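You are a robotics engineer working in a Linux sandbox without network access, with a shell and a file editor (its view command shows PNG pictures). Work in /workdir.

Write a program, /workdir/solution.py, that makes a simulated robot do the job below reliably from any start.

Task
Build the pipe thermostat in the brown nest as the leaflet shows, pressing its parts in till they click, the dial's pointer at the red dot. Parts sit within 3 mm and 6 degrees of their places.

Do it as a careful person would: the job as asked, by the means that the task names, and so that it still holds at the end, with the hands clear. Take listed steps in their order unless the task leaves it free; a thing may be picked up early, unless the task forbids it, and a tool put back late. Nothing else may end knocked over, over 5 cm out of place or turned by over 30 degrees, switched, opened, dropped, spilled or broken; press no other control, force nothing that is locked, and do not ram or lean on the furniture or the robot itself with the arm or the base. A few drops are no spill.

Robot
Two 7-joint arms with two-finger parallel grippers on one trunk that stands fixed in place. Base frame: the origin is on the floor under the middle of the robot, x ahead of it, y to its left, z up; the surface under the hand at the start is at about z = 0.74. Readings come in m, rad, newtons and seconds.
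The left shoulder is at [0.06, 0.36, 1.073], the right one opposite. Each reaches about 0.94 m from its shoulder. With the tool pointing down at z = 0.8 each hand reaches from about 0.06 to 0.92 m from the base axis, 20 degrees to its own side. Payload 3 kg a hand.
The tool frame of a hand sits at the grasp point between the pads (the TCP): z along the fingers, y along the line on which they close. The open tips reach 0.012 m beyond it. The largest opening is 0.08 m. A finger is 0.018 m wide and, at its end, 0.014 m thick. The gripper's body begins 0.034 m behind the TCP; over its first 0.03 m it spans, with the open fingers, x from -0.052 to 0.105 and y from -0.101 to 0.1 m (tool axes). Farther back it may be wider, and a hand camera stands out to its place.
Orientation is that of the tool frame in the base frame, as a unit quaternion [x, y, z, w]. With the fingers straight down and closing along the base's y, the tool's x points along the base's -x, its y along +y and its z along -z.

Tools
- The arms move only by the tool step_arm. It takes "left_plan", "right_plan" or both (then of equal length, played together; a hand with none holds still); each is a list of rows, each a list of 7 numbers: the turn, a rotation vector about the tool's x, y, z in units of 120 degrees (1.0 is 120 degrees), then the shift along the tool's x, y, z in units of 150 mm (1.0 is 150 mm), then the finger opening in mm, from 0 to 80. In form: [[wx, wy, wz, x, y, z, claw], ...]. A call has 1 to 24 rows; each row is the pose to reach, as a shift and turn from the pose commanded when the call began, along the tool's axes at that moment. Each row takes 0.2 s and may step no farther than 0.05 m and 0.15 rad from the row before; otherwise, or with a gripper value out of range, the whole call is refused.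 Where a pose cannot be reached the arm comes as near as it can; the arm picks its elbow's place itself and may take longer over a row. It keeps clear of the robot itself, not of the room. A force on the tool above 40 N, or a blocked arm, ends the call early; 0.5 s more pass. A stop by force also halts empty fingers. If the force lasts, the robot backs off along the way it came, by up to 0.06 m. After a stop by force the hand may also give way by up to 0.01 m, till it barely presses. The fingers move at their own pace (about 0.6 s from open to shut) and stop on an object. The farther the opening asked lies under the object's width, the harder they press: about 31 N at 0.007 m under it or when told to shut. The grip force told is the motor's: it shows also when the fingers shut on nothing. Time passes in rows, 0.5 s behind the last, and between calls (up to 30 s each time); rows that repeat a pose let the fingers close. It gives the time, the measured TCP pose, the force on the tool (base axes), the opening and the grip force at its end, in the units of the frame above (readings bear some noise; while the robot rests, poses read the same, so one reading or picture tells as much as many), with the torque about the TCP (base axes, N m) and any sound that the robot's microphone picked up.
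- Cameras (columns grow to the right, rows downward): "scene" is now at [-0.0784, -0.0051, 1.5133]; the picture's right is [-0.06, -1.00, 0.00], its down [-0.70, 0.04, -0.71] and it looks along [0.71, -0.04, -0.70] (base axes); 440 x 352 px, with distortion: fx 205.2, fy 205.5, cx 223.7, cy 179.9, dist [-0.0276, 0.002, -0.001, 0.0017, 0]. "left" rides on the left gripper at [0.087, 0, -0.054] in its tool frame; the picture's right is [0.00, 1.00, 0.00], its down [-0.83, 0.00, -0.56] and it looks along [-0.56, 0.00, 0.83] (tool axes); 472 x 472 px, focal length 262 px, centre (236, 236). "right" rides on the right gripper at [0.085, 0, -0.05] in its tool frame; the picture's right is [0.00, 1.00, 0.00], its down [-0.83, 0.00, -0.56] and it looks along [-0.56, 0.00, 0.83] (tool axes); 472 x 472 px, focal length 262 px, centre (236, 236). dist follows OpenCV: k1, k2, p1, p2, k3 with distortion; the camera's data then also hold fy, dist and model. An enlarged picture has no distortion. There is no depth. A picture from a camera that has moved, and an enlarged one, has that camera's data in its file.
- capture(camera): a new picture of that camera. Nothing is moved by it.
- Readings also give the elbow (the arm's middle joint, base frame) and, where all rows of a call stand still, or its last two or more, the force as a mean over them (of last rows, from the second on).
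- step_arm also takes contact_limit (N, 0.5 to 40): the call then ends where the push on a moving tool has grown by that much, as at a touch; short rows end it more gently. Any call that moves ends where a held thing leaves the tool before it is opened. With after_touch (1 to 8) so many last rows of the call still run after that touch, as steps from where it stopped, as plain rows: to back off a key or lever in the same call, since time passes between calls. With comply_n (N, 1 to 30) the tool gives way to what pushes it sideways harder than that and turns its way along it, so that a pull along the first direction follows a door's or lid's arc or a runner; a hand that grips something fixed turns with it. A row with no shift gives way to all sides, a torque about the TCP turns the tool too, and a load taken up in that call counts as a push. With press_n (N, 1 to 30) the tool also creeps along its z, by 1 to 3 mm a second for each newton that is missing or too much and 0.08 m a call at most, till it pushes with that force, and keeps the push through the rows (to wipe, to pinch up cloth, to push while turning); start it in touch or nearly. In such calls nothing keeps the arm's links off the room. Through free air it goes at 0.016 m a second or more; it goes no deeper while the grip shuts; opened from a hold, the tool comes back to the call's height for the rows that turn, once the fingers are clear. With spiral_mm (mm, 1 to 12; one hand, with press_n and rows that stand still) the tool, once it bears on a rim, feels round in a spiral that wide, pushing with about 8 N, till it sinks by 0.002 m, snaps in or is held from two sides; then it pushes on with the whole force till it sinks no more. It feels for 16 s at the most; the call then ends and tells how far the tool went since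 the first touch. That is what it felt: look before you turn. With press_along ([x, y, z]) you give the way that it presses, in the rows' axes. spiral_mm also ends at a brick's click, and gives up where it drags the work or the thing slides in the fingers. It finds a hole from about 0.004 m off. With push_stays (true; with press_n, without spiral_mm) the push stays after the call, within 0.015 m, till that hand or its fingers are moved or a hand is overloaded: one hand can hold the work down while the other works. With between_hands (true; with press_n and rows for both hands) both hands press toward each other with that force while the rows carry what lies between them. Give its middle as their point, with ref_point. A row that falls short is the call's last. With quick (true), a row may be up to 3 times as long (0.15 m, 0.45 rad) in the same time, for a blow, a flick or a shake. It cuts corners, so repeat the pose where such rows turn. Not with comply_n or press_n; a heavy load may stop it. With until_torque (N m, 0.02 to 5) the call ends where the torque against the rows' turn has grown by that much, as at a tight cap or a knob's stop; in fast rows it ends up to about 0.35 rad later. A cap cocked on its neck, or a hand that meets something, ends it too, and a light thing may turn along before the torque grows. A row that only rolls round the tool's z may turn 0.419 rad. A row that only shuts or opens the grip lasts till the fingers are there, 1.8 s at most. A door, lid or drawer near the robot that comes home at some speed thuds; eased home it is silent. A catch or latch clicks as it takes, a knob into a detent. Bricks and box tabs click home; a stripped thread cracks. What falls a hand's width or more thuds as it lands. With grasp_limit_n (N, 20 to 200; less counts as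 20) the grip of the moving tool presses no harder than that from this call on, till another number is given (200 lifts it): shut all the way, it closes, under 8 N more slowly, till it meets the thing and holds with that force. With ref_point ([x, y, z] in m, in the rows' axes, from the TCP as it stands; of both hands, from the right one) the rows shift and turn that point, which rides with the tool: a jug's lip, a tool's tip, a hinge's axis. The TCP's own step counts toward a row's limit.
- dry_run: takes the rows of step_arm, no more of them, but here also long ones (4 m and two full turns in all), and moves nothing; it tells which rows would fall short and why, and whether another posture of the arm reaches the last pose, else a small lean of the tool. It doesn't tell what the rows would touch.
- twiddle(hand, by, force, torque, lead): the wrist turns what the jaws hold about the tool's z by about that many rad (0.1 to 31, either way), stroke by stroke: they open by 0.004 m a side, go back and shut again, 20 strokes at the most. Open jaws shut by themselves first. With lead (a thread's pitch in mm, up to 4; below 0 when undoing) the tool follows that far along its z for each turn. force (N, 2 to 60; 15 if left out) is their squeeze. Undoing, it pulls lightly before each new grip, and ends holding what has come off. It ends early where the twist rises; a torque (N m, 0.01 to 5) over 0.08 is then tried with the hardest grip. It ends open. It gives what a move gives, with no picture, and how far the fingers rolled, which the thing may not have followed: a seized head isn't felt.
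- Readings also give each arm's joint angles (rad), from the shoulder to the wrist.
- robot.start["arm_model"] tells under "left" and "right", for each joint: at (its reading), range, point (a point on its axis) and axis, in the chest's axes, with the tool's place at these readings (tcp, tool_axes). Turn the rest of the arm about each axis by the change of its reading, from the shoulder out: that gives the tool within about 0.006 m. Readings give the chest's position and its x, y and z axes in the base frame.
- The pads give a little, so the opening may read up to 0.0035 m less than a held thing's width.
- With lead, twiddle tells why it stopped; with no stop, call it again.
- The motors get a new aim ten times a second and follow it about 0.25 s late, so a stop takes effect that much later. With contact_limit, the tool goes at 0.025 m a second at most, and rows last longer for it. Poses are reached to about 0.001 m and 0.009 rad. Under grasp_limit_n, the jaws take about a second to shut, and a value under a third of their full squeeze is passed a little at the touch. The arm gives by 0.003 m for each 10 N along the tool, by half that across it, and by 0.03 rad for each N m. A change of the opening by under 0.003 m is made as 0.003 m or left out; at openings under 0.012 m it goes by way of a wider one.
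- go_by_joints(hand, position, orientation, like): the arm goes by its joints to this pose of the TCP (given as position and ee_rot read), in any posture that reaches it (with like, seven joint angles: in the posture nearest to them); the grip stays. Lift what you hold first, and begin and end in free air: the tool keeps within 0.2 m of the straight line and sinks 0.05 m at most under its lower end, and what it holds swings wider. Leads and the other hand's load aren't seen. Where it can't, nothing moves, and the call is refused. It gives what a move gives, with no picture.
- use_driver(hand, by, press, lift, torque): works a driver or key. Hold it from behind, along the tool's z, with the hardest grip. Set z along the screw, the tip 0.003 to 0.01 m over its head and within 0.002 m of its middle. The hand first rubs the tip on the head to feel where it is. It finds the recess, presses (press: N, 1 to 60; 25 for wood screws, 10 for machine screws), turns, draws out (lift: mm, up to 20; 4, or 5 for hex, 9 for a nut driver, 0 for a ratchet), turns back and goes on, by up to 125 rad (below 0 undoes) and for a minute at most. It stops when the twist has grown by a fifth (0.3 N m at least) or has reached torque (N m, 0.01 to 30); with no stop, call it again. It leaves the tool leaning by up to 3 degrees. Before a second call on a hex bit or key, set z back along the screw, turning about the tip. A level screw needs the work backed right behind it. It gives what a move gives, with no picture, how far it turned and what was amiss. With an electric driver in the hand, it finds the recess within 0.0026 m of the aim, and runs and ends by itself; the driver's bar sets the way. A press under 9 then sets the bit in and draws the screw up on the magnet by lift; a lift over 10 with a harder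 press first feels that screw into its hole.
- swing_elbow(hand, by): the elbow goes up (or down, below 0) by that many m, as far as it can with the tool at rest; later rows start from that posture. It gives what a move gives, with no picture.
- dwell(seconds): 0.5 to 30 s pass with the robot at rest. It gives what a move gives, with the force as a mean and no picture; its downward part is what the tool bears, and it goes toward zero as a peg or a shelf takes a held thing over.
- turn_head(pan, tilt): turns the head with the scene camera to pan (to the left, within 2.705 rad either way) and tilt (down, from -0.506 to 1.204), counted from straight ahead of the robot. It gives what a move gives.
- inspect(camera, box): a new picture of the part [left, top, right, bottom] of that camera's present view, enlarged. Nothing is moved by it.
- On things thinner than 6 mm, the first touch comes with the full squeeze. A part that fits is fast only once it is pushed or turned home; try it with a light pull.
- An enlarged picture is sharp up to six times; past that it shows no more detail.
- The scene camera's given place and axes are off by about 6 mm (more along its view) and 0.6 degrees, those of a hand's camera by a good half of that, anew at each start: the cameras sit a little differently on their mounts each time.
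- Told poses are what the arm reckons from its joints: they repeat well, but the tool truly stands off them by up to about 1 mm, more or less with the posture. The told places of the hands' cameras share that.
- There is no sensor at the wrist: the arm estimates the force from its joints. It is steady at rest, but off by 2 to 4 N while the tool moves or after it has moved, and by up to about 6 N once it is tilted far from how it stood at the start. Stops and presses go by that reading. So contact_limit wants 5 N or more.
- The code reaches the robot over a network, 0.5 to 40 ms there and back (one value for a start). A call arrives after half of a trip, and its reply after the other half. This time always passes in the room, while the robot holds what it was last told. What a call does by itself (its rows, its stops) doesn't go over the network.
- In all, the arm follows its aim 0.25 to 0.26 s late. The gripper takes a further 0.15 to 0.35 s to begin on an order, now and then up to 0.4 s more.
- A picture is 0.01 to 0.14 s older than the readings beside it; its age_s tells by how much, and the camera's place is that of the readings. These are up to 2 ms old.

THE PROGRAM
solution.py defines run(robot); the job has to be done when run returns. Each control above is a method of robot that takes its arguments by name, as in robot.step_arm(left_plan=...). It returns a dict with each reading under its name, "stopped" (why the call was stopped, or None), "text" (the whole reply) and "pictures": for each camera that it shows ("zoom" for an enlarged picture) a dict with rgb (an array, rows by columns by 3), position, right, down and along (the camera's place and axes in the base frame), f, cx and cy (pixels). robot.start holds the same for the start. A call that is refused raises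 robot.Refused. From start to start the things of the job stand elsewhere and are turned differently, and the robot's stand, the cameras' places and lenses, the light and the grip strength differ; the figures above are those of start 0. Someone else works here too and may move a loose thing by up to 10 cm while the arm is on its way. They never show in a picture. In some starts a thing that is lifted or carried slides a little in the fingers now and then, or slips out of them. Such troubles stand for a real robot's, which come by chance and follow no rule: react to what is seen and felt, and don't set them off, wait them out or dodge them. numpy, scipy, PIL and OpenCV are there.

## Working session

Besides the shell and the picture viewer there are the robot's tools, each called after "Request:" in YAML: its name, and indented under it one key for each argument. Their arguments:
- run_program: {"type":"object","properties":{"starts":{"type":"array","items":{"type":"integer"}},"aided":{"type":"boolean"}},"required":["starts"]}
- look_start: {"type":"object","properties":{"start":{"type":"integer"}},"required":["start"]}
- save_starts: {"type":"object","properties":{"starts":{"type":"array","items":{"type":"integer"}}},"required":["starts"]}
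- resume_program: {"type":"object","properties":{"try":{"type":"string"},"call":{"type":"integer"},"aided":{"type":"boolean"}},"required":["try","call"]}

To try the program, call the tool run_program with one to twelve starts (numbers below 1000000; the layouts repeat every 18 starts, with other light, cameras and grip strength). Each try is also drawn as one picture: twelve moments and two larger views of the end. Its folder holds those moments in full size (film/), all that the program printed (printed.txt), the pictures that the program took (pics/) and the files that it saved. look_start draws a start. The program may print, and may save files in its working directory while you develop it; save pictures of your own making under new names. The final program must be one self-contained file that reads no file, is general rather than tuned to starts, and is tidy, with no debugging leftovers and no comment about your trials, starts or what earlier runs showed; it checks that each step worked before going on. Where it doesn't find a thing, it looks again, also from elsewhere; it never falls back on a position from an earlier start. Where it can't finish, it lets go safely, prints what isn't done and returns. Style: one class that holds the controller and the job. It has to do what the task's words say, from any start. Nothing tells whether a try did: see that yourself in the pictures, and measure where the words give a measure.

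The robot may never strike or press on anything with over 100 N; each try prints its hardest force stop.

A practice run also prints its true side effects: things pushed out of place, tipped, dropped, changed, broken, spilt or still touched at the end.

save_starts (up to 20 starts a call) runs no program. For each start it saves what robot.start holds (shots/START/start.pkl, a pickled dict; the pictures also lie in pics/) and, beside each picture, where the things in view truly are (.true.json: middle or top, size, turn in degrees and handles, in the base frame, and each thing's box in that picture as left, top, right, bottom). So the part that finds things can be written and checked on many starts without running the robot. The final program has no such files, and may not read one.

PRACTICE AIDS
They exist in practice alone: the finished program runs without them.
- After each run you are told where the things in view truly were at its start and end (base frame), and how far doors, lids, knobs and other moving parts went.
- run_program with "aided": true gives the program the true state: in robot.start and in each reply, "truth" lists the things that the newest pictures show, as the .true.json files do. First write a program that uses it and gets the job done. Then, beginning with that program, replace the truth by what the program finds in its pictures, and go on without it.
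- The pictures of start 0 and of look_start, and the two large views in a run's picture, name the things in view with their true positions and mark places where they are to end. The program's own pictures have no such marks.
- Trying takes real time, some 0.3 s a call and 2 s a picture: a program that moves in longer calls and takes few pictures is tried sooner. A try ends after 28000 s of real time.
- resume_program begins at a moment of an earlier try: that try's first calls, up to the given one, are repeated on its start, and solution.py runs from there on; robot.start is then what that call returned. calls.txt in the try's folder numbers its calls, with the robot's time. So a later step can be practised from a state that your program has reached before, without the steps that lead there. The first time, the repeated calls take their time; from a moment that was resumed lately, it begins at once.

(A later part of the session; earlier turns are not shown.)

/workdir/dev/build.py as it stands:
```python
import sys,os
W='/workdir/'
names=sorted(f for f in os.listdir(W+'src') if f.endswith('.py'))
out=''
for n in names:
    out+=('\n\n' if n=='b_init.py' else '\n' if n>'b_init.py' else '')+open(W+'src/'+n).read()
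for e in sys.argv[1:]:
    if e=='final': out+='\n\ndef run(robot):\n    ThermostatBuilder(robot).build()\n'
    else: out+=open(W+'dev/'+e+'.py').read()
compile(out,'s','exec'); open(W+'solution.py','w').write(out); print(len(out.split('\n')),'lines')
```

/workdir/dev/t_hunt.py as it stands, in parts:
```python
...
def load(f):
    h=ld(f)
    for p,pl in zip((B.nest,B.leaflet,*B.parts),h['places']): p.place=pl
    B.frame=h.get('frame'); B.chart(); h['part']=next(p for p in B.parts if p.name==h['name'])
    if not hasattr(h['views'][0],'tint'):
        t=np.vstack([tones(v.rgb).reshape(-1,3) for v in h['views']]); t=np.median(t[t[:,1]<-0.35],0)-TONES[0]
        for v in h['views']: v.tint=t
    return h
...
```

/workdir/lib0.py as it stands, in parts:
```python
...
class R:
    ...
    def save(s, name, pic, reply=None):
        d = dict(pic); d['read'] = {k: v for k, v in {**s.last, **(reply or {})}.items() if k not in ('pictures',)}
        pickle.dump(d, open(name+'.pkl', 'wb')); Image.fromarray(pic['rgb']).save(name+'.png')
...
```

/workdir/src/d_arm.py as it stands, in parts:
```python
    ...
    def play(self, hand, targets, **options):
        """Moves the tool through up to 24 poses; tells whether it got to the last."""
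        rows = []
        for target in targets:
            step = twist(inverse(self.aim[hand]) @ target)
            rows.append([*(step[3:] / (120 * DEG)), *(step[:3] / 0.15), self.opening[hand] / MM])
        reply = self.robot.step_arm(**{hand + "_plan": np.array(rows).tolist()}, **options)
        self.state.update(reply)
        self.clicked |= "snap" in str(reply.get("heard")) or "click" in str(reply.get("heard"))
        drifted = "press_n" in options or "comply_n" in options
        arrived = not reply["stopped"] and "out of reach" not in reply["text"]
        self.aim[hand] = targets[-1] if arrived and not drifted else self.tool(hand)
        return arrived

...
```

```bash
cd /workdir && sed -n 784,830p solution.py; echo ......; sed -n 1320,1350p solution.py
```

```text
        self.aim[hand] = targets[-1] if arrived and not drifted else self.tool(hand)
        return arrived

    def slide(self, hand, target, pace, **options):
        """Moves the tool along a straight line, by pace a row at most."""
        while True:
            start = self.aim[hand]
            step = twist(inverse(start) @ target)
            count = int(max(np.linalg.norm(step[:3]) / pace, np.linalg.norm(step[3:]) / 0.08)) + 1
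            parts = np.arange(1, min(count, 24) + 1) / count
            if not self.play(hand, [start @ pose(step[:3] * k, step[3:] * k) for k in parts], **options):
                return False
            if parts[-1] == 1:
                return True

    def lower(self, hand, target, pace=0.004, limit=8):
        """Feels its way down to a pose, trying a touch twice; gives the height at which the tool ends."""
        if not self.slide(hand, target, pace, contact_limit=limit) and (self.load is None or self.holding()):
            self.slide(hand, target, pace, contact_limit=limit)
        return self.tool(hand)[2, 3] - target[2, 3]

    def lift(self, hand, height=HOVER):
        return self.slide(hand, backed(self.aim[hand], height), 0.008)

    def push(self, hand, force, rows, **options):
        """Presses straight down with a force."""
        down = -self.aim[hand][2, :3]
        self.play(hand, [self.aim[hand]] * rows, press_n=force, press_along=down.tolist(), **options)

    def ease(self, hand):
        """Takes the push off the tool by aiming it where it stands."""
        if not self.swing(hand, self.tool(hand), self.joints(hand)):
            self.push(hand, 1, 10, comply_n=3)

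    def set_fingers(self, hand, opening):
        if opening != self.opening[hand]:
            self.opening[hand] = opening
            self.play(hand, [self.aim[hand]] * 5)

    def swing(self, hand, target, joints):
        """One move by the joints; tells whether the tool arrived."""
        try:
            reply = self.robot.go_by_joints(hand=hand, position=target[:3, 3].tolist(), like=joints.tolist(),
                                            orientation=Rotation.from_matrix(target[:3, :3]).as_quat().tolist())
        except self.robot.Refused:
            self.state["stopped"] = None
            return False
......

    # ------------------------------------------------------------------------ close looks

    def refit(self, part, place, views, axes, spread, others, reaches=(2.5, 1.5, 0.8, 0.5, 0.5)):
        """Fits a part near a pose; the round dial is also tried turned, for where its pointer shows."""
        found = self.fit(part.form, place, views, axes, spread, others, reaches)
        if part is self.dial:
            spins = [found.place @ pose(turn=Z * yaw * DEG) for yaw in range(0, 360, 8)]
            best = max((self.fit(part.form, spin, views, spin[:3, :3], SPUN, others, (1.2, 0.6)) for spin in spins),
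                       key=lambda fit: fit.evidence)
            spun = self.fit(part.form, best.place, views, axes, spread, others, reaches)
            if spun.support > found.support + 0.04 and spun.evidence > found.evidence:
                return spun
        return found

    def look_again(self, hand, part):
        """Refits a loose part from close by; tells whether it lies about as it was thought to."""
        where = moved(part.place, part.form.middle)
        view = self.photograph(hand, where, part.form.radius + 0.015)
        others = [self.fingers(hand), *self.things(without=part)]
        found = same = self.refit(part, part.place, [view], np.eye(3), LYING, others, (4, 2.5, 1.5, 0.8, 0.5, 0.5))
        if same.support < 0.8:
            other = self.recognise(part, view, where, 0.015, others)
            found = other if other.support > max(same.support + 0.05, min(part.support, 0.78)) else same
        if part is self.grommet:
            overturned = found.place @ OVERTURNED
            other = self.fit(part.form, overturned, [view], np.eye(3), LYING, others, (1.2, 0.8, 0.5, 0.5))
            found = other if other.support > found.support + 0.04 else found
        unmoved = close(part.place, found.place, 6 * MM, 6 * DEG)
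        part.place = found.place if found.support > min(0.55, 0.7 * part.support) else None
        part.support = found.support
```

```bash
cd /workdir && python - <<'EOF'
p='src/d_arm.py'
s=open(p).read()
old='''        reply = self.robot.step_arm(**{hand + "_plan": np.array(rows).tolist()}, **options)
        self.state.update(reply)
'''
new='''        try:
            reply = self.robot.step_arm(**{hand + "_plan": np.array(rows).tolist()}, **options)
        except self.robot.Refused:
            return False
        self.state.update(reply)
'''
assert s.count(old)==1
open(p,'w').write(s.replace(old,new))
EOF
python dev/build.py final; cp -r src src_v5; grep -n "open(\|pickle\|import " solution.py; tail -5 solution.py
```

```text
1646 lines
7:from itertools import product
8:from types import SimpleNamespace as Record
10:import cv2
11:import numpy as np
12:from scipy.spatial.transform import Rotation
            print("Not done; not in place:", ", ".join(part.name for part in self.parts if not part.home))


def run(robot):
    ThermostatBuilder(robot).build()
```

Request:
run_program:
  starts: [108,109,110,111,112,113,114,115,116,117,118,119]
  aided: false

```text
start 108: the program ran to its end; ended at 393 s after 250 calls; force stops 0; side effects: none; picture: runs/035_start108/film.png
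truly, at the start (base frame, m): black base shell middle [0.733, 0.208, 0.748], turned -167.0 degrees; brown bimetal switch middle [0.844, 0.358, 0.754], turned -146.0 degrees; white terminal block middle [0.64, -0.034, 0.749], turned -127.0 degrees; orange pilot light middle [0.58, -0.018, 0.746], turned -158.0 degrees; black cable grommet middle [0.663, -0.148, 0.749], turned 65.0 degrees; cream cover middle [0.8, -0.394, 0.754], turned -23.0 degrees; black dial middle [0.737, -0.225, 0.747], turned 12.0 degrees
truly, at the end (base frame, m): black base shell middle [0.77, -0.021, 0.758], turned -90.0 degrees; brown bimetal switch middle [0.77, 0.008, 0.775], turned -90.0 degrees; orange pilot light middle [0.77, -0.026, 0.773], turned 86.0 degrees; black cable grommet middle [0.77, -0.071, 0.769], turned -90.0 degrees; cream cover middle [0.77, -0.016, 0.773], turned -90.0 degrees; black dial middle [0.77, 0.01, 0.795], turned -92.0 degrees; yellow test lead middle [0.669, -0.57, 0.742]
The thermostat is built.

start 109: the program ran to its end; ended at 513 s after 308 calls; force stops 0; side effects: none; picture: runs/035_start109/film.png
truly, at the start (base frame, m): black base shell middle [0.667, 0.37, 0.748], turned 100.0 degrees; brown bimetal switch middle [0.81, 0.266, 0.754], turned -72.0 degrees; white terminal block middle [0.787, 0.338, 0.749], turned 10.0 degrees; orange pilot light middle [0.867, 0.047, 0.746], turned -70.0 degrees; black cable grommet middle [0.677, -0.321, 0.749], turned -80.0 degrees; cream cover middle [0.674, -0.07, 0.754], turned -179.0 degrees; black dial middle [0.76, -0.174, 0.747], turned 57.0 degrees; yellow test lead middle [0.669, -0.47, 0.742]
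truly, at the end (base frame, m): black base shell middle [0.77, 0.079, 0.758], turned -90.0 degrees; brown bimetal switch middle [0.77, 0.108, 0.775], turned -90.0 degrees; white terminal block middle [0.77, 0.052, 0.765], turned -90.0 degrees; orange pilot light middle [0.77, 0.074, 0.773], turned 97.0 degrees; black cable grommet middle [0.77, 0.029, 0.769], turned -90.0 degrees; cream cover middle [0.77, 0.084, 0.773], turned -90.0 degrees; black dial middle [0.77, 0.11, 0.795], turned -90.0 degrees; yellow test lead middle [0.669, -0.47, 0.742]; red test lead middle [0.673, -0.56, 0.742]
The thermostat is built.

start 110: the program ran to its end; ended at 455 s after 272 calls; force stops 0; side effects: none; picture: runs/035_start110/film.png
truly, at the start (base frame, m): black base shell middle [0.777, 0.259, 0.748], turned -163.0 degrees; brown bimetal switch middle [0.879, 0.352, 0.754], turned 118.0 degrees; white terminal block middle [0.632, 0.16, 0.749], turned -31.0 degrees; orange pilot light middle [0.605, 0.068, 0.746], turned -95.0 degrees; black cable grommet middle [0.756, -0.064, 0.749], turned -82.0 degrees; cream cover middle [0.724, -0.167, 0.754], turned 143.0 degrees; black dial middle [0.862, -0.291, 0.747], turned -26.0 degrees; yellow test lead middle [0.669, -0.47, 0.742]; yellow sample thermostat middle [0.782, -0.448, 0.745], turned -90.0 degrees
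truly, at the end (base frame, m): black base shell middle [0.77, 0.08, 0.758], turned -90.0 degrees; brown bimetal switch middle [0.77, 0.109, 0.775], turned -90.0 degrees; white terminal block middle [0.77, 0.053, 0.765], turned -90.0 degrees; orange pilot light middle [0.77, 0.075, 0.773], turned -91.0 degrees; black cable grommet middle [0.77, 0.03, 0.769], turned -90.0 degrees; cream cover middle [0.77, 0.085, 0.773], turned -90.0 degrees; black dial middle [0.77, 0.111, 0.795], turned -89.0 degrees; yellow test lead middle [0.669, -0.47, 0.742]; red test lead middle [0.673, -0.56, 0.742]
The thermostat is built.

start 111: the program ran to its end; ended at 450 s after 272 calls; force stops 0; side effects: none; picture: runs/035_start111/film.png
truly, at the start (base frame, m): black base shell middle [0.788, 0.347, 0.748], turned 42.0 degrees; brown bimetal switch middle [0.617, 0.106, 0.754], turned 163.0 degrees; white terminal block middle [0.726, 0.255, 0.749], turned -180.0 degrees; orange pilot light middle [0.766, -0.242, 0.746], turned -157.0 degrees; black cable grommet middle [0.827, -0.164, 0.749], turned 136.0 degrees; cream cover middle [0.689, -0.165, 0.754], turned 23.0 degrees; black dial middle [0.823, -0.324, 0.747], turned -38.0 degrees; yellow test lead middle [0.669, -0.57, 0.742]
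truly, at the end (base frame, m): black base shell middle [0.771, -0.02, 0.758], turned -90.0 degrees; brown bimetal switch middle [0.77, 0.009, 0.775], turned -90.0 degrees; white terminal block middle [0.771, -0.047, 0.765], turned -90.0 degrees; orange pilot light middle [0.77, -0.025, 0.773], turned -108.0 degrees; black cable grommet middle [0.771, -0.071, 0.769], turned -90.0 degrees; cream cover middle [0.77, -0.015, 0.773], turned -90.0 degrees; black dial middle [0.77, 0.011, 0.795], turned -92.0 degrees; yellow test lead middle [0.669, -0.57, 0.742]
The thermostat is built.

start 112: the program ran to its end; ended at 528 s after 327 calls; force stops 0; side effects: none; picture: runs/035_start112/film.png
truly, at the start (base frame, m): black base shell middle [0.671, 0.144, 0.748], turned -21.0 degrees; brown bimetal switch middle [0.848, 0.095, 0.754], turned -89.0 degrees; white terminal block middle [0.783, 0.133, 0.749], turned -107.0 degrees; orange pilot light middle [0.814, -0.235, 0.746], turned -39.0 degrees; black cable grommet middle [0.754, -0.366, 0.749], turned 122.0 degrees; cream cover middle [0.632, -0.092, 0.754], turned -12.0 degrees; black dial middle [0.74, -0.298, 0.747], turned -98.0 degrees; yellow test lead middle [0.669, -0.57, 0.742]; yellow sample thermostat middle [0.782, -0.548, 0.745], turned -90.0 degrees
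truly, at the end (base frame, m): black base shell middle [0.77, -0.02, 0.758], turned -90.0 degrees; brown bimetal switch middle [0.77, 0.009, 0.775], turned -90.0 degrees; white terminal block middle [0.77, -0.047, 0.765], turned -90.0 degrees; orange pilot light middle [0.77, -0.025, 0.773], turned 45.0 degrees; black cable grommet middle [0.771, -0.071, 0.769], turned -90.0 degrees; cream cover middle [0.77, -0.015, 0.773], turned -90.0 degrees; black dial middle [0.77, 0.011, 0.795], turned -90.0 degrees; yellow test lead middle [0.669, -0.57, 0.742]
The thermostat is built.

start 113: the program ran to its end; ended at 527 s after 313 calls; force stops 0; side effects: none; picture: runs/035_start113/film.png
truly, at the start (base frame, m): black base shell middle [0.823, 0.324, 0.748], turned 38.0 degrees; brown bimetal switch middle [0.678, 0.078, 0.754], turned 178.0 degrees; white terminal block middle [0.83, 0.23, 0.749], turned -61.0 degrees; orange pilot light middle [0.829, -0.082, 0.746], turned 119.0 degrees; black cable grommet middle [0.79, -0.028, 0.749], turned 17.0 degrees; cream cover middle [0.716, -0.116, 0.754], turned -170.0 degrees; black dial middle [0.687, -0.22, 0.747], turned -127.0 degrees
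truly, at the end (base frame, m): black base shell middle [0.77, 0.08, 0.758], turned -90.0 degrees; brown bimetal switch middle [0.77, 0.109, 0.775], turned -90.0 degrees; white terminal block middle [0.77, 0.053, 0.765], turned 90.0 degrees; orange pilot light middle [0.77, 0.075, 0.773], turned -90.0 degrees; black cable grommet middle [0.77, 0.029, 0.769], turned -90.0 degrees; cream cover middle [0.77, 0.085, 0.773], turned -90.0 degrees; black dial middle [0.77, 0.111, 0.795], turned -92.0 degrees; yellow test lead middle [0.669, -0.47, 0.742]; red test lead middle [0.673, -0.56, 0.742]
The thermostat is built.

start 114: the program ran to its end; ended at 482 s after 298 calls; force stops 0; side effects: none; picture: runs/035_start114/film.png
truly, at the start (base frame, m): black base shell middle [0.626, 0.28, 0.748], turned 127.0 degrees; brown bimetal switch middle [0.803, 0.362, 0.754], turned 120.0 degrees; white terminal block middle [0.749, 0.24, 0.749], turned 89.0 degrees; orange pilot light middle [0.783, -0.245, 0.746], turned 79.0 degrees; black cable grommet middle [0.872, -0.013, 0.749], turned 43.0 degrees; cream cover middle [0.649, 0.105, 0.754], turned -111.0 degrees; black dial middle [0.715, -0.144, 0.747], turned -128.0 degrees
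truly, at the end (base frame, m): black base shell middle [0.771, 0.079, 0.758], turned -90.0 degrees; brown bimetal switch middle [0.771, 0.108, 0.775], turned -90.0 degrees; white terminal block middle [0.771, 0.052, 0.765], turned 90.0 degrees; orange pilot light middle [0.771, 0.074, 0.773], turned -91.0 degrees; black cable grommet middle [0.771, 0.029, 0.769], turned -90.0 degrees; cream cover middle [0.771, 0.084, 0.773], turned -90.0 degrees; black dial middle [0.771, 0.11, 0.795], turned -90.0 degrees; yellow test lead middle [0.669, -0.47, 0.742]; red test lead middle [0.673, -0.56, 0.742]
The thermostat is built.

start 115: the program ran to its end; ended at 429 s after 274 calls; force stops 0; side effects: none; picture: runs/035_start115/film.png
truly, at the start (base frame, m): black base shell middle [0.814, 0.192, 0.748], turned 60.0 degrees; brown bimetal switch middle [0.848, 0.049, 0.754], turned 112.0 degrees; white terminal block middle [0.678, 0.189, 0.749], turned -123.0 degrees; orange pilot light middle [0.68, -0.075, 0.746], turned 122.0 degrees; black cable grommet middle [0.69, -0.007, 0.749], turned 151.0 degrees; cream cover middle [0.819, -0.381, 0.754], turned 155.0 degrees; black dial middle [0.69, -0.17, 0.747], turned -26.0 degrees; yellow test lead middle [0.669, -0.57, 0.742]; yellow sample thermostat middle [0.782, -0.548, 0.745], turned -90.0 degrees
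truly, at the end (base frame, m): black base shell middle [0.77, -0.021, 0.758], turned -90.0 degrees; brown bimetal switch middle [0.77, 0.008, 0.775], turned -90.0 degrees; white terminal block middle [0.77, -0.048, 0.765], turned 90.0 degrees; orange pilot light middle [0.77, -0.026, 0.773], turned -88.0 degrees; black cable grommet middle [0.77, -0.071, 0.769], turned -90.0 degrees; cream cover middle [0.77, -0.016, 0.773], turned -90.0 degrees; black dial middle [0.77, 0.01, 0.795], turned -91.0 degrees; yellow test lead middle [0.669, -0.57, 0.742]
The thermostat is built.

start 116: the program ran to its end; ended at 559 s after 341 calls; force stops 0; side effects: none; picture: runs/035_start116/film.png
truly, at the start (base frame, m): black base shell middle [0.752, 0.2, 0.748], turned -82.0 degrees; brown bimetal switch middle [0.754, 0.378, 0.754], turned 179.0 degrees; white terminal block middle [0.847, 0.119, 0.749], turned 157.0 degrees; orange pilot light middle [0.763, -0.248, 0.746], turned -115.0 degrees; black cable grommet middle [0.674, -0.054, 0.749], turned 118.0 degrees; cream cover middle [0.652, -0.202, 0.754], turned -59.0 degrees; black dial middle [0.783, -0.344, 0.747], turned 19.0 degrees
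truly, at the end (base frame, m): black base shell middle [0.77, -0.021, 0.758], turned -90.0 degrees; brown bimetal switch middle [0.77, 0.008, 0.775], turned -90.0 degrees; white terminal block middle [0.77, -0.048, 0.765], turned 90.0 degrees; orange pilot light middle [0.77, -0.026, 0.773], turned -74.0 degrees; black cable grommet middle [0.77, -0.071, 0.769], turned -90.0 degrees; cream cover middle [0.77, -0.016, 0.773], turned -90.0 degrees; black dial middle [0.77, 0.01, 0.795], turned -90.0 degrees; yellow test lead middle [0.669, -0.57, 0.742]
The thermostat is built.

start 117: the program ran to its end; ended at 252 s after 140 calls; force stops 0; side effects: pt switch on the floor; picture: runs/035_start117/film.png
truly, at the start (base frame, m): black base shell middle [0.648, 0.289, 0.748], turned 157.0 degrees; brown bimetal switch middle [0.868, 0.253, 0.754], turned -71.0 degrees; white terminal block middle [0.879, 0.127, 0.749], turned -21.0 degrees; orange pilot light middle [0.626, 0.178, 0.746], turned -111.0 degrees; black cable grommet middle [0.733, 0.012, 0.749], turned 145.0 degrees; cream cover middle [0.76, -0.053, 0.754], turned -169.0 degrees; black dial middle [0.658, -0.179, 0.747], turned 96.0 degrees; yellow test lead middle [0.669, -0.37, 0.742]; yellow sample thermostat middle [0.782, -0.348, 0.745], turned -90.0 degrees; yellow test plug middle [0.78, -0.392, 0.745], turned -90.0 degrees; red test lead middle [0.673, -0.46, 0.742]; red sample thermostat middle [0.79, -0.438, 0.745], turned -90.0 degrees; red test plug middle [0.788, -0.482, 0.745], turned -90.0 degrees
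truly, at the end (base frame, m): black base shell middle [0.77, 0.179, 0.758], turned -90.0 degrees; brown bimetal switch middle [0.428, -0.408, 0.021], turned 22.0 degrees; white terminal block middle [0.591, 0.01, 0.749], turned -150.0 degrees; orange pilot light middle [0.626, 0.178, 0.746], turned -111.0 degrees; black cable grommet middle [0.733, 0.012, 0.749], turned 145.0 degrees; cream cover middle [0.76, -0.053, 0.754], turned -169.0 degrees; black dial middle [0.658, -0.179, 0.747], turned 96.0 degrees; yellow test lead middle [0.669, -0.37, 0.742]; red test lead middle [0.673, -0.46, 0.742]
Not done; not in place: switch, terminal block, pilot light, grommet, cover, dial

start 118: the program ran to its end; ended at 502 s after 300 calls; force stops 0; side effects: none; picture: runs/035_start118/film.png
truly, at the start (base frame, m): black base shell middle [0.674, 0.238, 0.748], turned 97.0 degrees; brown bimetal switch middle [0.804, 0.224, 0.754], turned 44.0 degrees; white terminal block middle [0.704, 0.394, 0.749], turned 152.0 degrees; orange pilot light middle [0.72, -0.127, 0.746], turned -100.0 degrees; black cable grommet middle [0.624, -0.161, 0.749], turned 104.0 degrees; cream cover middle [0.622, 0.068, 0.754], turned 158.0 degrees; black dial middle [0.681, -0.209, 0.747], turned -133.0 degrees
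truly, at the end (base frame, m): black base shell middle [0.77, 0.03, 0.758], turned -90.0 degrees; brown bimetal switch middle [0.77, 0.059, 0.775], turned -90.0 degrees; white terminal block middle [0.77, 0.003, 0.765], turned 90.0 degrees; orange pilot light middle [0.77, 0.025, 0.773], turned 109.0 degrees; black cable grommet middle [0.77, -0.021, 0.769], turned -90.0 degrees; cream cover middle [0.77, 0.035, 0.773], turned -90.0 degrees; black dial middle [0.77, 0.061, 0.795], turned -92.0 degrees; yellow test lead middle [0.669, -0.52, 0.742]
The thermostat is built.

start 119: the program ran to its end; ended at 444 s after 277 calls; force stops 0; side effects: none; picture: runs/035_start119/film.png
truly, at the start (base frame, m): black base shell middle [0.766, 0.183, 0.748], turned 37.0 degrees; brown bimetal switch middle [0.676, -0.141, 0.754], turned 175.0 degrees; white terminal block middle [0.662, 0.066, 0.749], turned -107.0 degrees; orange pilot light middle [0.776, -0.277, 0.746], turned 147.0 degrees; black cable grommet middle [0.829, -0.175, 0.749], turned -145.0 degrees; cream cover middle [0.782, -0.372, 0.754], turned -96.0 degrees; black dial middle [0.669, -0.216, 0.747], turned 140.0 degrees
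truly, at the end (base frame, m): black base shell middle [0.77, -0.021, 0.758], turned -90.0 degrees; brown bimetal switch middle [0.77, 0.008, 0.775], turned -90.0 degrees; white terminal block middle [0.77, -0.048, 0.765], turned 90.0 degrees; orange pilot light middle [0.77, -0.026, 0.773], turned -105.0 degrees; black cable grommet middle [0.77, -0.071, 0.769], turned -90.0 degrees; cream cover middle [0.77, -0.016, 0.773], turned -90.0 degrees; black dial middle [0.77, 0.01, 0.795], turned -90.0 degrees; yellow test lead middle [0.669, -0.57, 0.742]
The thermostat is built.
```

View /workdir/runs/035_start117/film.png

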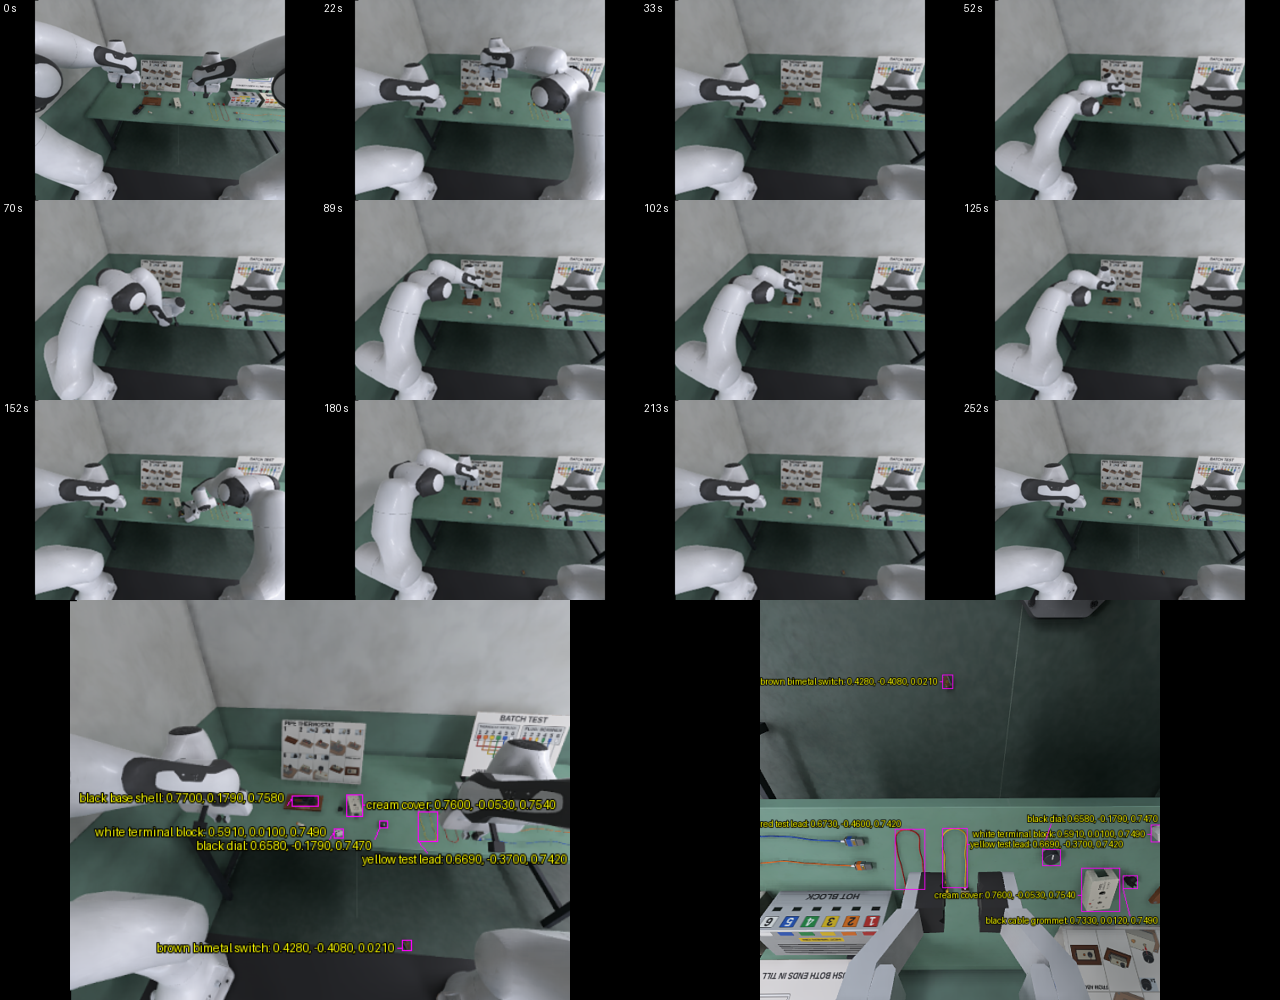

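```bash
cd /workdir; ls runs/035_start117 runs/035_start117/pics | head -80; cut -c1-200 runs/035_start117/calls.txt | sed -n 1,145p
```

```text
runs/035_start117:
calls.txt
film
film.png
pics
printed.txt
solution.py

runs/035_start117/pics:
000_left.json
000_left.png
000_right.json
000_right.png
000_scene.json
000_scene.png
001_left.json
001_left.png
003_zoom.json
003_zoom.png
004_zoom.json
004_zoom.png
005_right.json
005_right.png
006_zoom.json
006_zoom.png
007_zoom.json
007_zoom.png
012_right.json
012_right.png
013_zoom.json
013_zoom.png
014_zoom.json
014_zoom.png
015_zoom.json
015_zoom.png
016_zoom.json
016_zoom.png
018_zoom.json
018_zoom.png
019_zoom.json
019_zoom.png
020_zoom.json
020_zoom.png
021_zoom.json
021_zoom.png
024_right.json
024_right.png
025_zoom.json
025_zoom.png
026_zoom.json
026_zoom.png
032_left.json
032_left.png
033_zoom.json
033_zoom.png
037_zoom.json
037_zoom.png
043_zoom.json
043_zoom.png
047_zoom.json
047_zoom.png
059_zoom.json
059_zoom.png
065_zoom.json
065_zoom.png
068_zoom.json
068_zoom.png
069_zoom.json
069_zoom.png
071_zoom.json
071_zoom.png
072_zoom.json
072_zoom.png
081_zoom.json
081_zoom.png
082_zoom.json
082_zoom.png
088_zoom.json
088_zoom.png
094_zoom.json
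1 7.3 s capture
2 7.4 s inspect
3 7.4 s inspect
4 8.0 s capture
5 8.1 s inspect
6 8.1 s inspect
7 10.3 s go_by_joints
8 12.6 s go_by_joints
9 14.7 s step_arm
10 14.7 s capture
11 15.2 s inspect
12 15.9 s inspect
13 17.5 s inspect
14 21.7 s inspect
15 22.5 s inspect
16 23.9 s inspect
17 24.8 s inspect
18 25.2 s inspect
19 27.4 s go_by_joints
20 27.5 s capture
21 27.5 s inspect
22 28.8 s inspect
23 32.9 s go_by_joints
24 35.4 s go_by_joints
25 37.9 s step_arm
26 37.9 s capture
27 38.0 s inspect
28 46.4 s step_arm
29 48.5 s go_by_joints
30 48.5 s inspect
31 49.7 s step_arm
32 52.0 s step_arm
33 53.9 s step_arm
34 55.8 s step_arm
35 55.9 s inspect
36 59.3 s go_by_joints
37 61.7 s go_by_joints
38 61.7 s inspect
39 64.5 s step_arm
40 66.4 s step_arm
41 67.1 s step_arm
42 67.8 s go_by_joints
43 69.6 s step_arm
44 71.5 s step_arm
45 74.2 s step_arm
46 77.8 s go_by_joints
47 77.8 s inspect
48 79.3 s step_arm
49 81.6 s step_arm
50 83.5 s step_arm
51 85.4 s step_arm
52 85.4 s inspect
53 89.4 s go_by_joints
54 89.4 s inspect
55 89.7 s inspect
56 92.4 s step_arm
57 92.4 s inspect
58 92.7 s inspect
59 94.1 s step_arm
60 96.4 s step_arm
61 99.3 s step_arm
62 100.1 s go_by_joints
63 102.0 s step_arm
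64 103.9 s step_arm
65 103.9 s inspect
66 104.1 s inspect
67 110.3 s step_arm
68 113.9 s go_by_joints
69 117.5 s go_by_joints
70 117.5 s inspect
71 118.9 s step_arm
72 121.2 s step_arm
73 123.0 s step_arm
74 124.9 s step_arm
75 124.9 s inspect
76 128.4 s go_by_joints
77 128.4 s inspect
78 131.3 s step_arm
79 132.8 s step_arm
80 133.6 s go_by_joints
81 135.5 s step_arm
82 137.4 s step_arm
83 143.9 s go_by_joints
84 145.8 s step_arm
85 148.5 s go_by_joints
86 148.5 s inspect
87 149.9 s step_arm
88 152.2 s step_arm
89 154.1 s step_arm
90 156.1 s step_arm
91 156.1 s inspect
92 157.3 s go_by_joints
93 160.4 s go_by_joints
94 162.3 s step_arm
95 164.8 s go_by_joints
96 166.7 s step_arm
97 166.7 s capture
98 166.8 s inspect
99 167.3 s inspect
100 167.8 s inspect
101 169.4 s go_by_joints
102 169.5 s capture
103 172.3 s go_by_joints
104 174.9 s go_by_joints
105 174.9 s inspect
106 177.6 s go_by_joints
107 177.6 s inspect
108 180.3 s go_by_joints
109 182.9 s go_by_joints
110 182.9 s inspect
111 197.4 s go_by_joints
112 199.4 s step_arm
113 199.4 s capture
114 199.6 s inspect
115 201.2 s go_by_joints
116 201.2 s capture
117 201.5 s inspect
118 204.2 s go_by_joints
119 207.4 s go_by_joints
120 207.4 s capture
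121 207.5 s inspect
122 212.8 s go_by_joints
123 216.1 s go_by_joints
124 216.1 s capture
125 216.4 s inspect
126 219.7 s go_by_joints
127 222.0 s go_by_joints
128 222.0 s capture
129 224.5 s go_by_joints
130 226.7 s go_by_joints
131 226.7 s capture
132 227.1 s inspect
133 228.3 s go_by_joints
134 228.3 s inspect
135 230.9 s go_by_joints
136 231.0 s inspect
137 233.7 s go_by_joints
138 236.3 s go_by_joints
139 236.3 s inspect
140 251.5 s go_by_joints
```

```bash
cd /workdir && ls runs/035_start117/pics | grep json | tr '\n' ' '; python - <<'EOF'
import json,glob,os
from PIL import Image, ImageDraw
fs=sorted(glob.glob('runs/035_start117/pics/*_zoom.png'))
fs=[f for f in fs if 86<=int(os.path.basename(f)[:3])<=122]
W=Image.new('RGB',(4*330,2*330))
for k,f in enumerate(fs[:8]):
    im=Image.open(f).resize((330,330)); ImageDraw.Draw(im).text((4,4),os.path.basename(f),fill=(255,255,0))
    W.paste(im,((k%4)*330,(k//4)*330))
    j=json.load(open(f[:-4]+'.json')); print(f[-12:], {k:j[k] for k in j if k in('position','along')})
W.save('dev/tmp_117.png')
EOF
```

```text
000_left.json 000_right.json 000_scene.json 001_left.json 003_zoom.json 004_zoom.json 005_right.json 006_zoom.json 007_zoom.json 012_right.json 013_zoom.json 014_zoom.json 015_zoom.json 016_zoom.json 018_zoom.json 019_zoom.json 020_zoom.json 021_zoom.json 024_right.json 025_zoom.json 026_zoom.json 032_left.json 033_zoom.json 037_zoom.json 043_zoom.json 047_zoom.json 059_zoom.json 065_zoom.json 068_zoom.json 069_zoom.json 071_zoom.json 072_zoom.json 081_zoom.json 082_zoom.json 088_zoom.json 094_zoom.json 096_zoom.json 107_zoom.json 113_zoom.json 120_right.json 121_zoom.json 122_zoom.json 123_zoom.json 126_right.json 129_zoom.json 131_zoom.json 135_zoom.json 139_left.json 140_zoom.json 142_left.json 143_zoom.json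 146_right.json 147_zoom.json 151_left.json 152_zoom.json 155_right.json 159_left.json 160_zoom.json 162_zoom.json 164_zoom.json 167_zoom.json 088_zoom.png {'position': [0.941, 0.278, 0.8856], 'along': [-0.2348, -0.0801, -0.9688]}
094_zoom.png {'position': [0.9397, 0.2772, 0.8854], 'along': [-0.2342, -0.08, -0.9689]}
096_zoom.png {'position': [0.6239, -0.0079, 0.8867], 'along': [-0.0039, -0.2447, -0.9696]}
107_zoom.png {'position': [0.6222, -0.0832, 0.9132], 'along': [-0.0002, 0.3507, -0.9365]}
113_zoom.png {'position': [0.6224, -0.0851, 0.9122], 'along': [-0.0003, 0.357, -0.9341]}
121_zoom.png {'position': [0.6074, -0.0017, 1.0906], 'along': [0.4902, 0.0041, -0.8716]}
122_zoom.png {'position': [0.6074, -0.0017, 1.0906], 'along': [0.4902, 0.0041, -0.8716]}
```

View /workdir/dev/tmp_117.png

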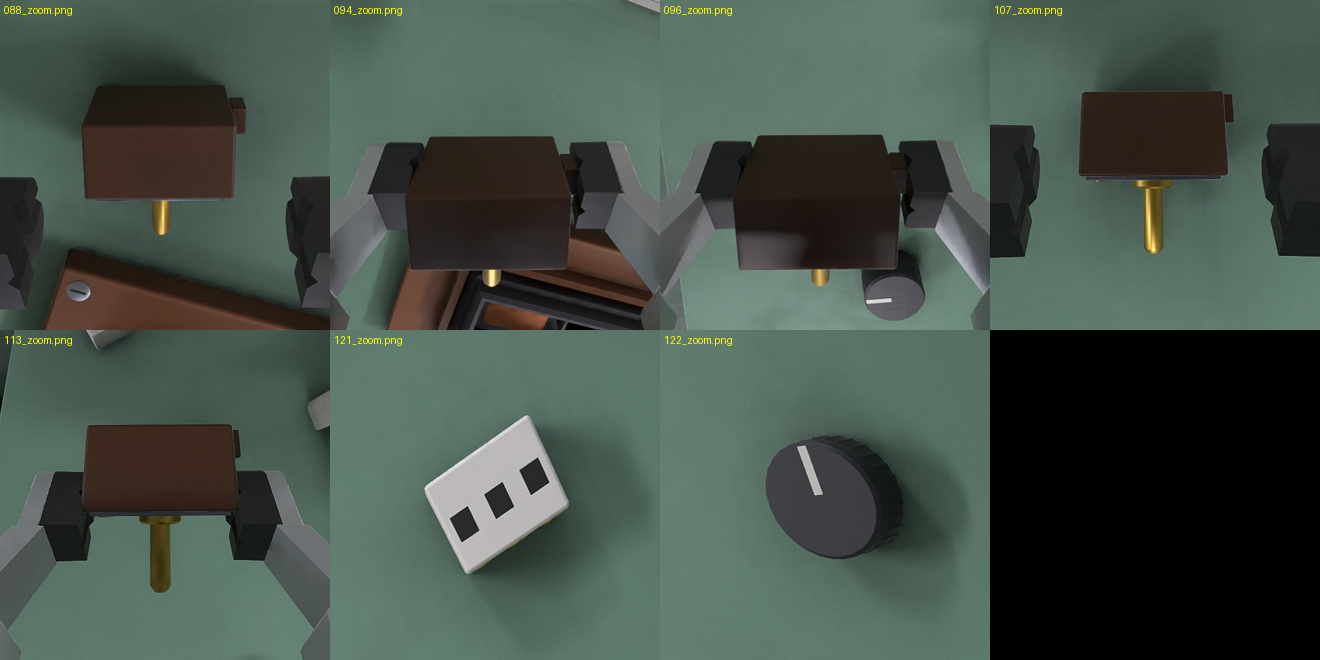

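```bash
cd /workdir && cp solution.py dev/final_035.py && cat > solution.py <<'EOF'
def run(robot):
    s = robot.start
    print(s.get("text", "")[:1500])
    print(s["right_position"], s["right_ee_rot"], s["right_gripper_width"], s.get("stopped"))
EOF
cat runs/035_start117/pics/113_zoom.json | head -30; cat dev/drops.py | head -40
```

```text
{"position": [0.6224, -0.0851, 0.9122], "right": [1.0, -0.0017, -0.0009], "down": [-0.0019, -0.9341, -0.357], "along": [-0.0003, 0.357, -0.9341], "f": 468.6, "cx": 225.3, "cy": 50.1, "age_s": 0.098}import glob,re,sys
for d in sorted(sum([glob.glob('/workdir/runs/'+a+'_*') for a in sys.argv[1:]],[])):
    try: L=open(d+'/log.txt').read().split('\n')
    except: continue
    plan=''; n=0; out=[]; g='';t0=0; prev=0; fresh=False
    for i,l in enumerate(L):
        if l.startswith('## plan'): plan=' '.join(l.split()[2:3]+[w for w in l.split() if re.match(r'w\d+',w)]); fresh=True
        m=re.search(r'-> t([\d.]+).* w([\d.]+) g(\d+)',l)
        if m and fresh and int(m[3])>15 and float(m[2])>5: n+=1; g=m[3]; t0=float(m[1]); fresh=False
        if 'left the tool' in l: out.append(f"#{n} {plan} {l.split()[1][:4]} +{float(m[1])-t0:.1f}s")
    print(d[14:],'grips',n,'g',g,out)
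```

Request:
resume_program:
  try: "035_start117"
  call: 92

```text
start 117: the program ran to its end; ended at 157 s after 0 calls; force stops 0; side effects: pt switch is still touched; picture: runs/036_start117/film.png
truly, at the start (base frame, m): black base shell middle [0.648, 0.289, 0.748], turned 157.0 degrees; brown bimetal switch middle [0.868, 0.253, 0.754], turned -71.0 degrees; white terminal block middle [0.879, 0.127, 0.749], turned -21.0 degrees; orange pilot light middle [0.626, 0.178, 0.746], turned -111.0 degrees; black cable grommet middle [0.733, 0.012, 0.749], turned 145.0 degrees; cream cover middle [0.76, -0.053, 0.754], turned -169.0 degrees; black dial middle [0.658, -0.179, 0.747], turned 96.0 degrees; yellow test lead middle [0.669, -0.37, 0.742]; yellow sample thermostat middle [0.782, -0.348, 0.745], turned -90.0 degrees; yellow test plug middle [0.78, -0.392, 0.745], turned -90.0 degrees; red test lead middle [0.673, -0.46, 0.742]; red sample thermostat middle [0.79, -0.438, 0.745], turned -90.0 degrees; red test plug middle [0.788, -0.482, 0.745], turned -90.0 degrees
truly, at the end (base frame, m): black base shell middle [0.77, 0.179, 0.758], turned -90.0 degrees; brown bimetal switch middle [0.625, -0.086, 0.834], turned 0.0 degrees; white terminal block middle [0.591, 0.01, 0.749], turned -150.0 degrees; orange pilot light middle [0.626, 0.178, 0.746], turned -111.0 degrees; black cable grommet middle [0.733, 0.012, 0.749], turned 145.0 degrees; cream cover middle [0.76, -0.053, 0.754], turned -169.0 degrees; yellow test lead middle [0.669, -0.37, 0.742]; red test lead middle [0.673, -0.46, 0.742]; red sample thermostat middle [0.79, -0.438, 0.745], turned -90.0 degrees
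time: 157.3
left_position: [0.4002, 0.3598, 0.9996]
left_ee_rot: [0.001, 1.0, 0.002, 0.001]
left_ft_force: [0.4, -0.2, -0.2]
left_torque: [0.22, 0.12, 0.03]
left_gripper_width: 0.0515
left_finger_force: 0.0
left_joint angles: [0.014, -0.562, -0.012, 2.813, -0.014, 0.888, 0.009]
left_elbow: [-0.0382, 0.362, 1.384]
right_position: [0.6228, -0.0899, 0.8404]
right_ee_rot: [0.628, 0.626, 0.327, -0.327]
right_ft_force: [1.7, 2.0, 0.9]
right_torque: [-0.43, 0.22, 0.09]
right_gripper_width: 0.0393
right_finger_force: 43.7
right_joint angles: [0.269, 0.59, -0.002, 1.974, 1.407, 0.93, 0.721]
right_elbow: [0.295, -0.2949, 1.2901]
chest position: [0.0, 0.0001, 1.0732]
chest axes: [[1.0, 0.0, 0.0], [0.0, 1.0, 0.0], [0.0, 0.0, 1.0]]
head pan, tilt: [0.093, 0.745]
[0.6228, -0.0899, 0.8404] [0.628, 0.626, 0.327, -0.327] 0.0393 None
```

Request:
resume_program:
  try: "035_start117"
  call: 93

```text
start 117: the program ran to its end; ended at 160 s after 0 calls; force stops 0; side effects: pt switch is still touched; picture: runs/037_start117/film.png
truly, at the start (base frame, m): black base shell middle [0.648, 0.289, 0.748], turned 157.0 degrees; brown bimetal switch middle [0.868, 0.253, 0.754], turned -71.0 degrees; white terminal block middle [0.879, 0.127, 0.749], turned -21.0 degrees; orange pilot light middle [0.626, 0.178, 0.746], turned -111.0 degrees; black cable grommet middle [0.733, 0.012, 0.749], turned 145.0 degrees; cream cover middle [0.76, -0.053, 0.754], turned -169.0 degrees; black dial middle [0.658, -0.179, 0.747], turned 96.0 degrees; yellow test lead middle [0.669, -0.37, 0.742]; yellow sample thermostat middle [0.782, -0.348, 0.745], turned -90.0 degrees; yellow test plug middle [0.78, -0.392, 0.745], turned -90.0 degrees; red test lead middle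 [0.673, -0.46, 0.742]; red sample thermostat middle [0.79, -0.438, 0.745], turned -90.0 degrees; red test plug middle [0.788, -0.482, 0.745], turned -90.0 degrees
truly, at the end (base frame, m): black base shell middle [0.77, 0.179, 0.758], turned -90.0 degrees; brown bimetal switch middle [0.624, -0.056, 0.845], turned 128.0 degrees; white terminal block middle [0.591, 0.01, 0.749], turned -150.0 degrees; orange pilot light middle [0.626, 0.178, 0.746], turned -111.0 degrees; black cable grommet middle [0.733, 0.012, 0.749], turned 145.0 degrees; cream cover middle [0.76, -0.053, 0.754], turned -169.0 degrees; black dial middle [0.658, -0.179, 0.747], turned 96.0 degrees; yellow test lead middle [0.669, -0.37, 0.742]; red test lead middle [0.673, -0.46, 0.742]; red sample thermostat middle [0.79, -0.438, 0.745], turned -90.0 degrees; leaflet middle [1.035, 0.121, 0.873], turned -91.0 degrees
time: 160.3
left_position: [0.4002, 0.3598, 0.9996]
left_ee_rot: [0.001, 1.0, 0.002, 0.001]
left_ft_force: [0.2, 0.6, 0.9]
left_torque: [0.12, 0.06, 0.04]
left_gripper_width: 0.0515
left_finger_force: 0.0
left_joint angles: [0.014, -0.562, -0.012, 2.813, -0.014, 0.888, 0.009]
left_elbow: [-0.0382, 0.362, 1.384]
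right_position: [0.6242, -0.0637, 0.8477]
right_ee_rot: [-0.266, 0.875, 0.398, -0.065]
right_ft_force: [2.5, 1.4, 1.5]
right_torque: [-0.35, 0.19, 0.24]
right_gripper_width: 0.0393
right_finger_force: 43.7
right_joint angles: [0.274, 0.688, 0.023, 1.728, 0.92, 1.126, -0.888]
right_elbow: [0.314, -0.2869, 1.2651]
chest position: [0.0, 0.0001, 1.0732]
chest axes: [[1.0, 0.0, 0.0], [0.0, 1.0, 0.0], [0.0, 0.0, 1.0]]
head pan, tilt: [0.093, 0.745]
[0.6242, -0.0637, 0.8477] [-0.266, 0.875, 0.398, -0.065] 0.0393 None
```

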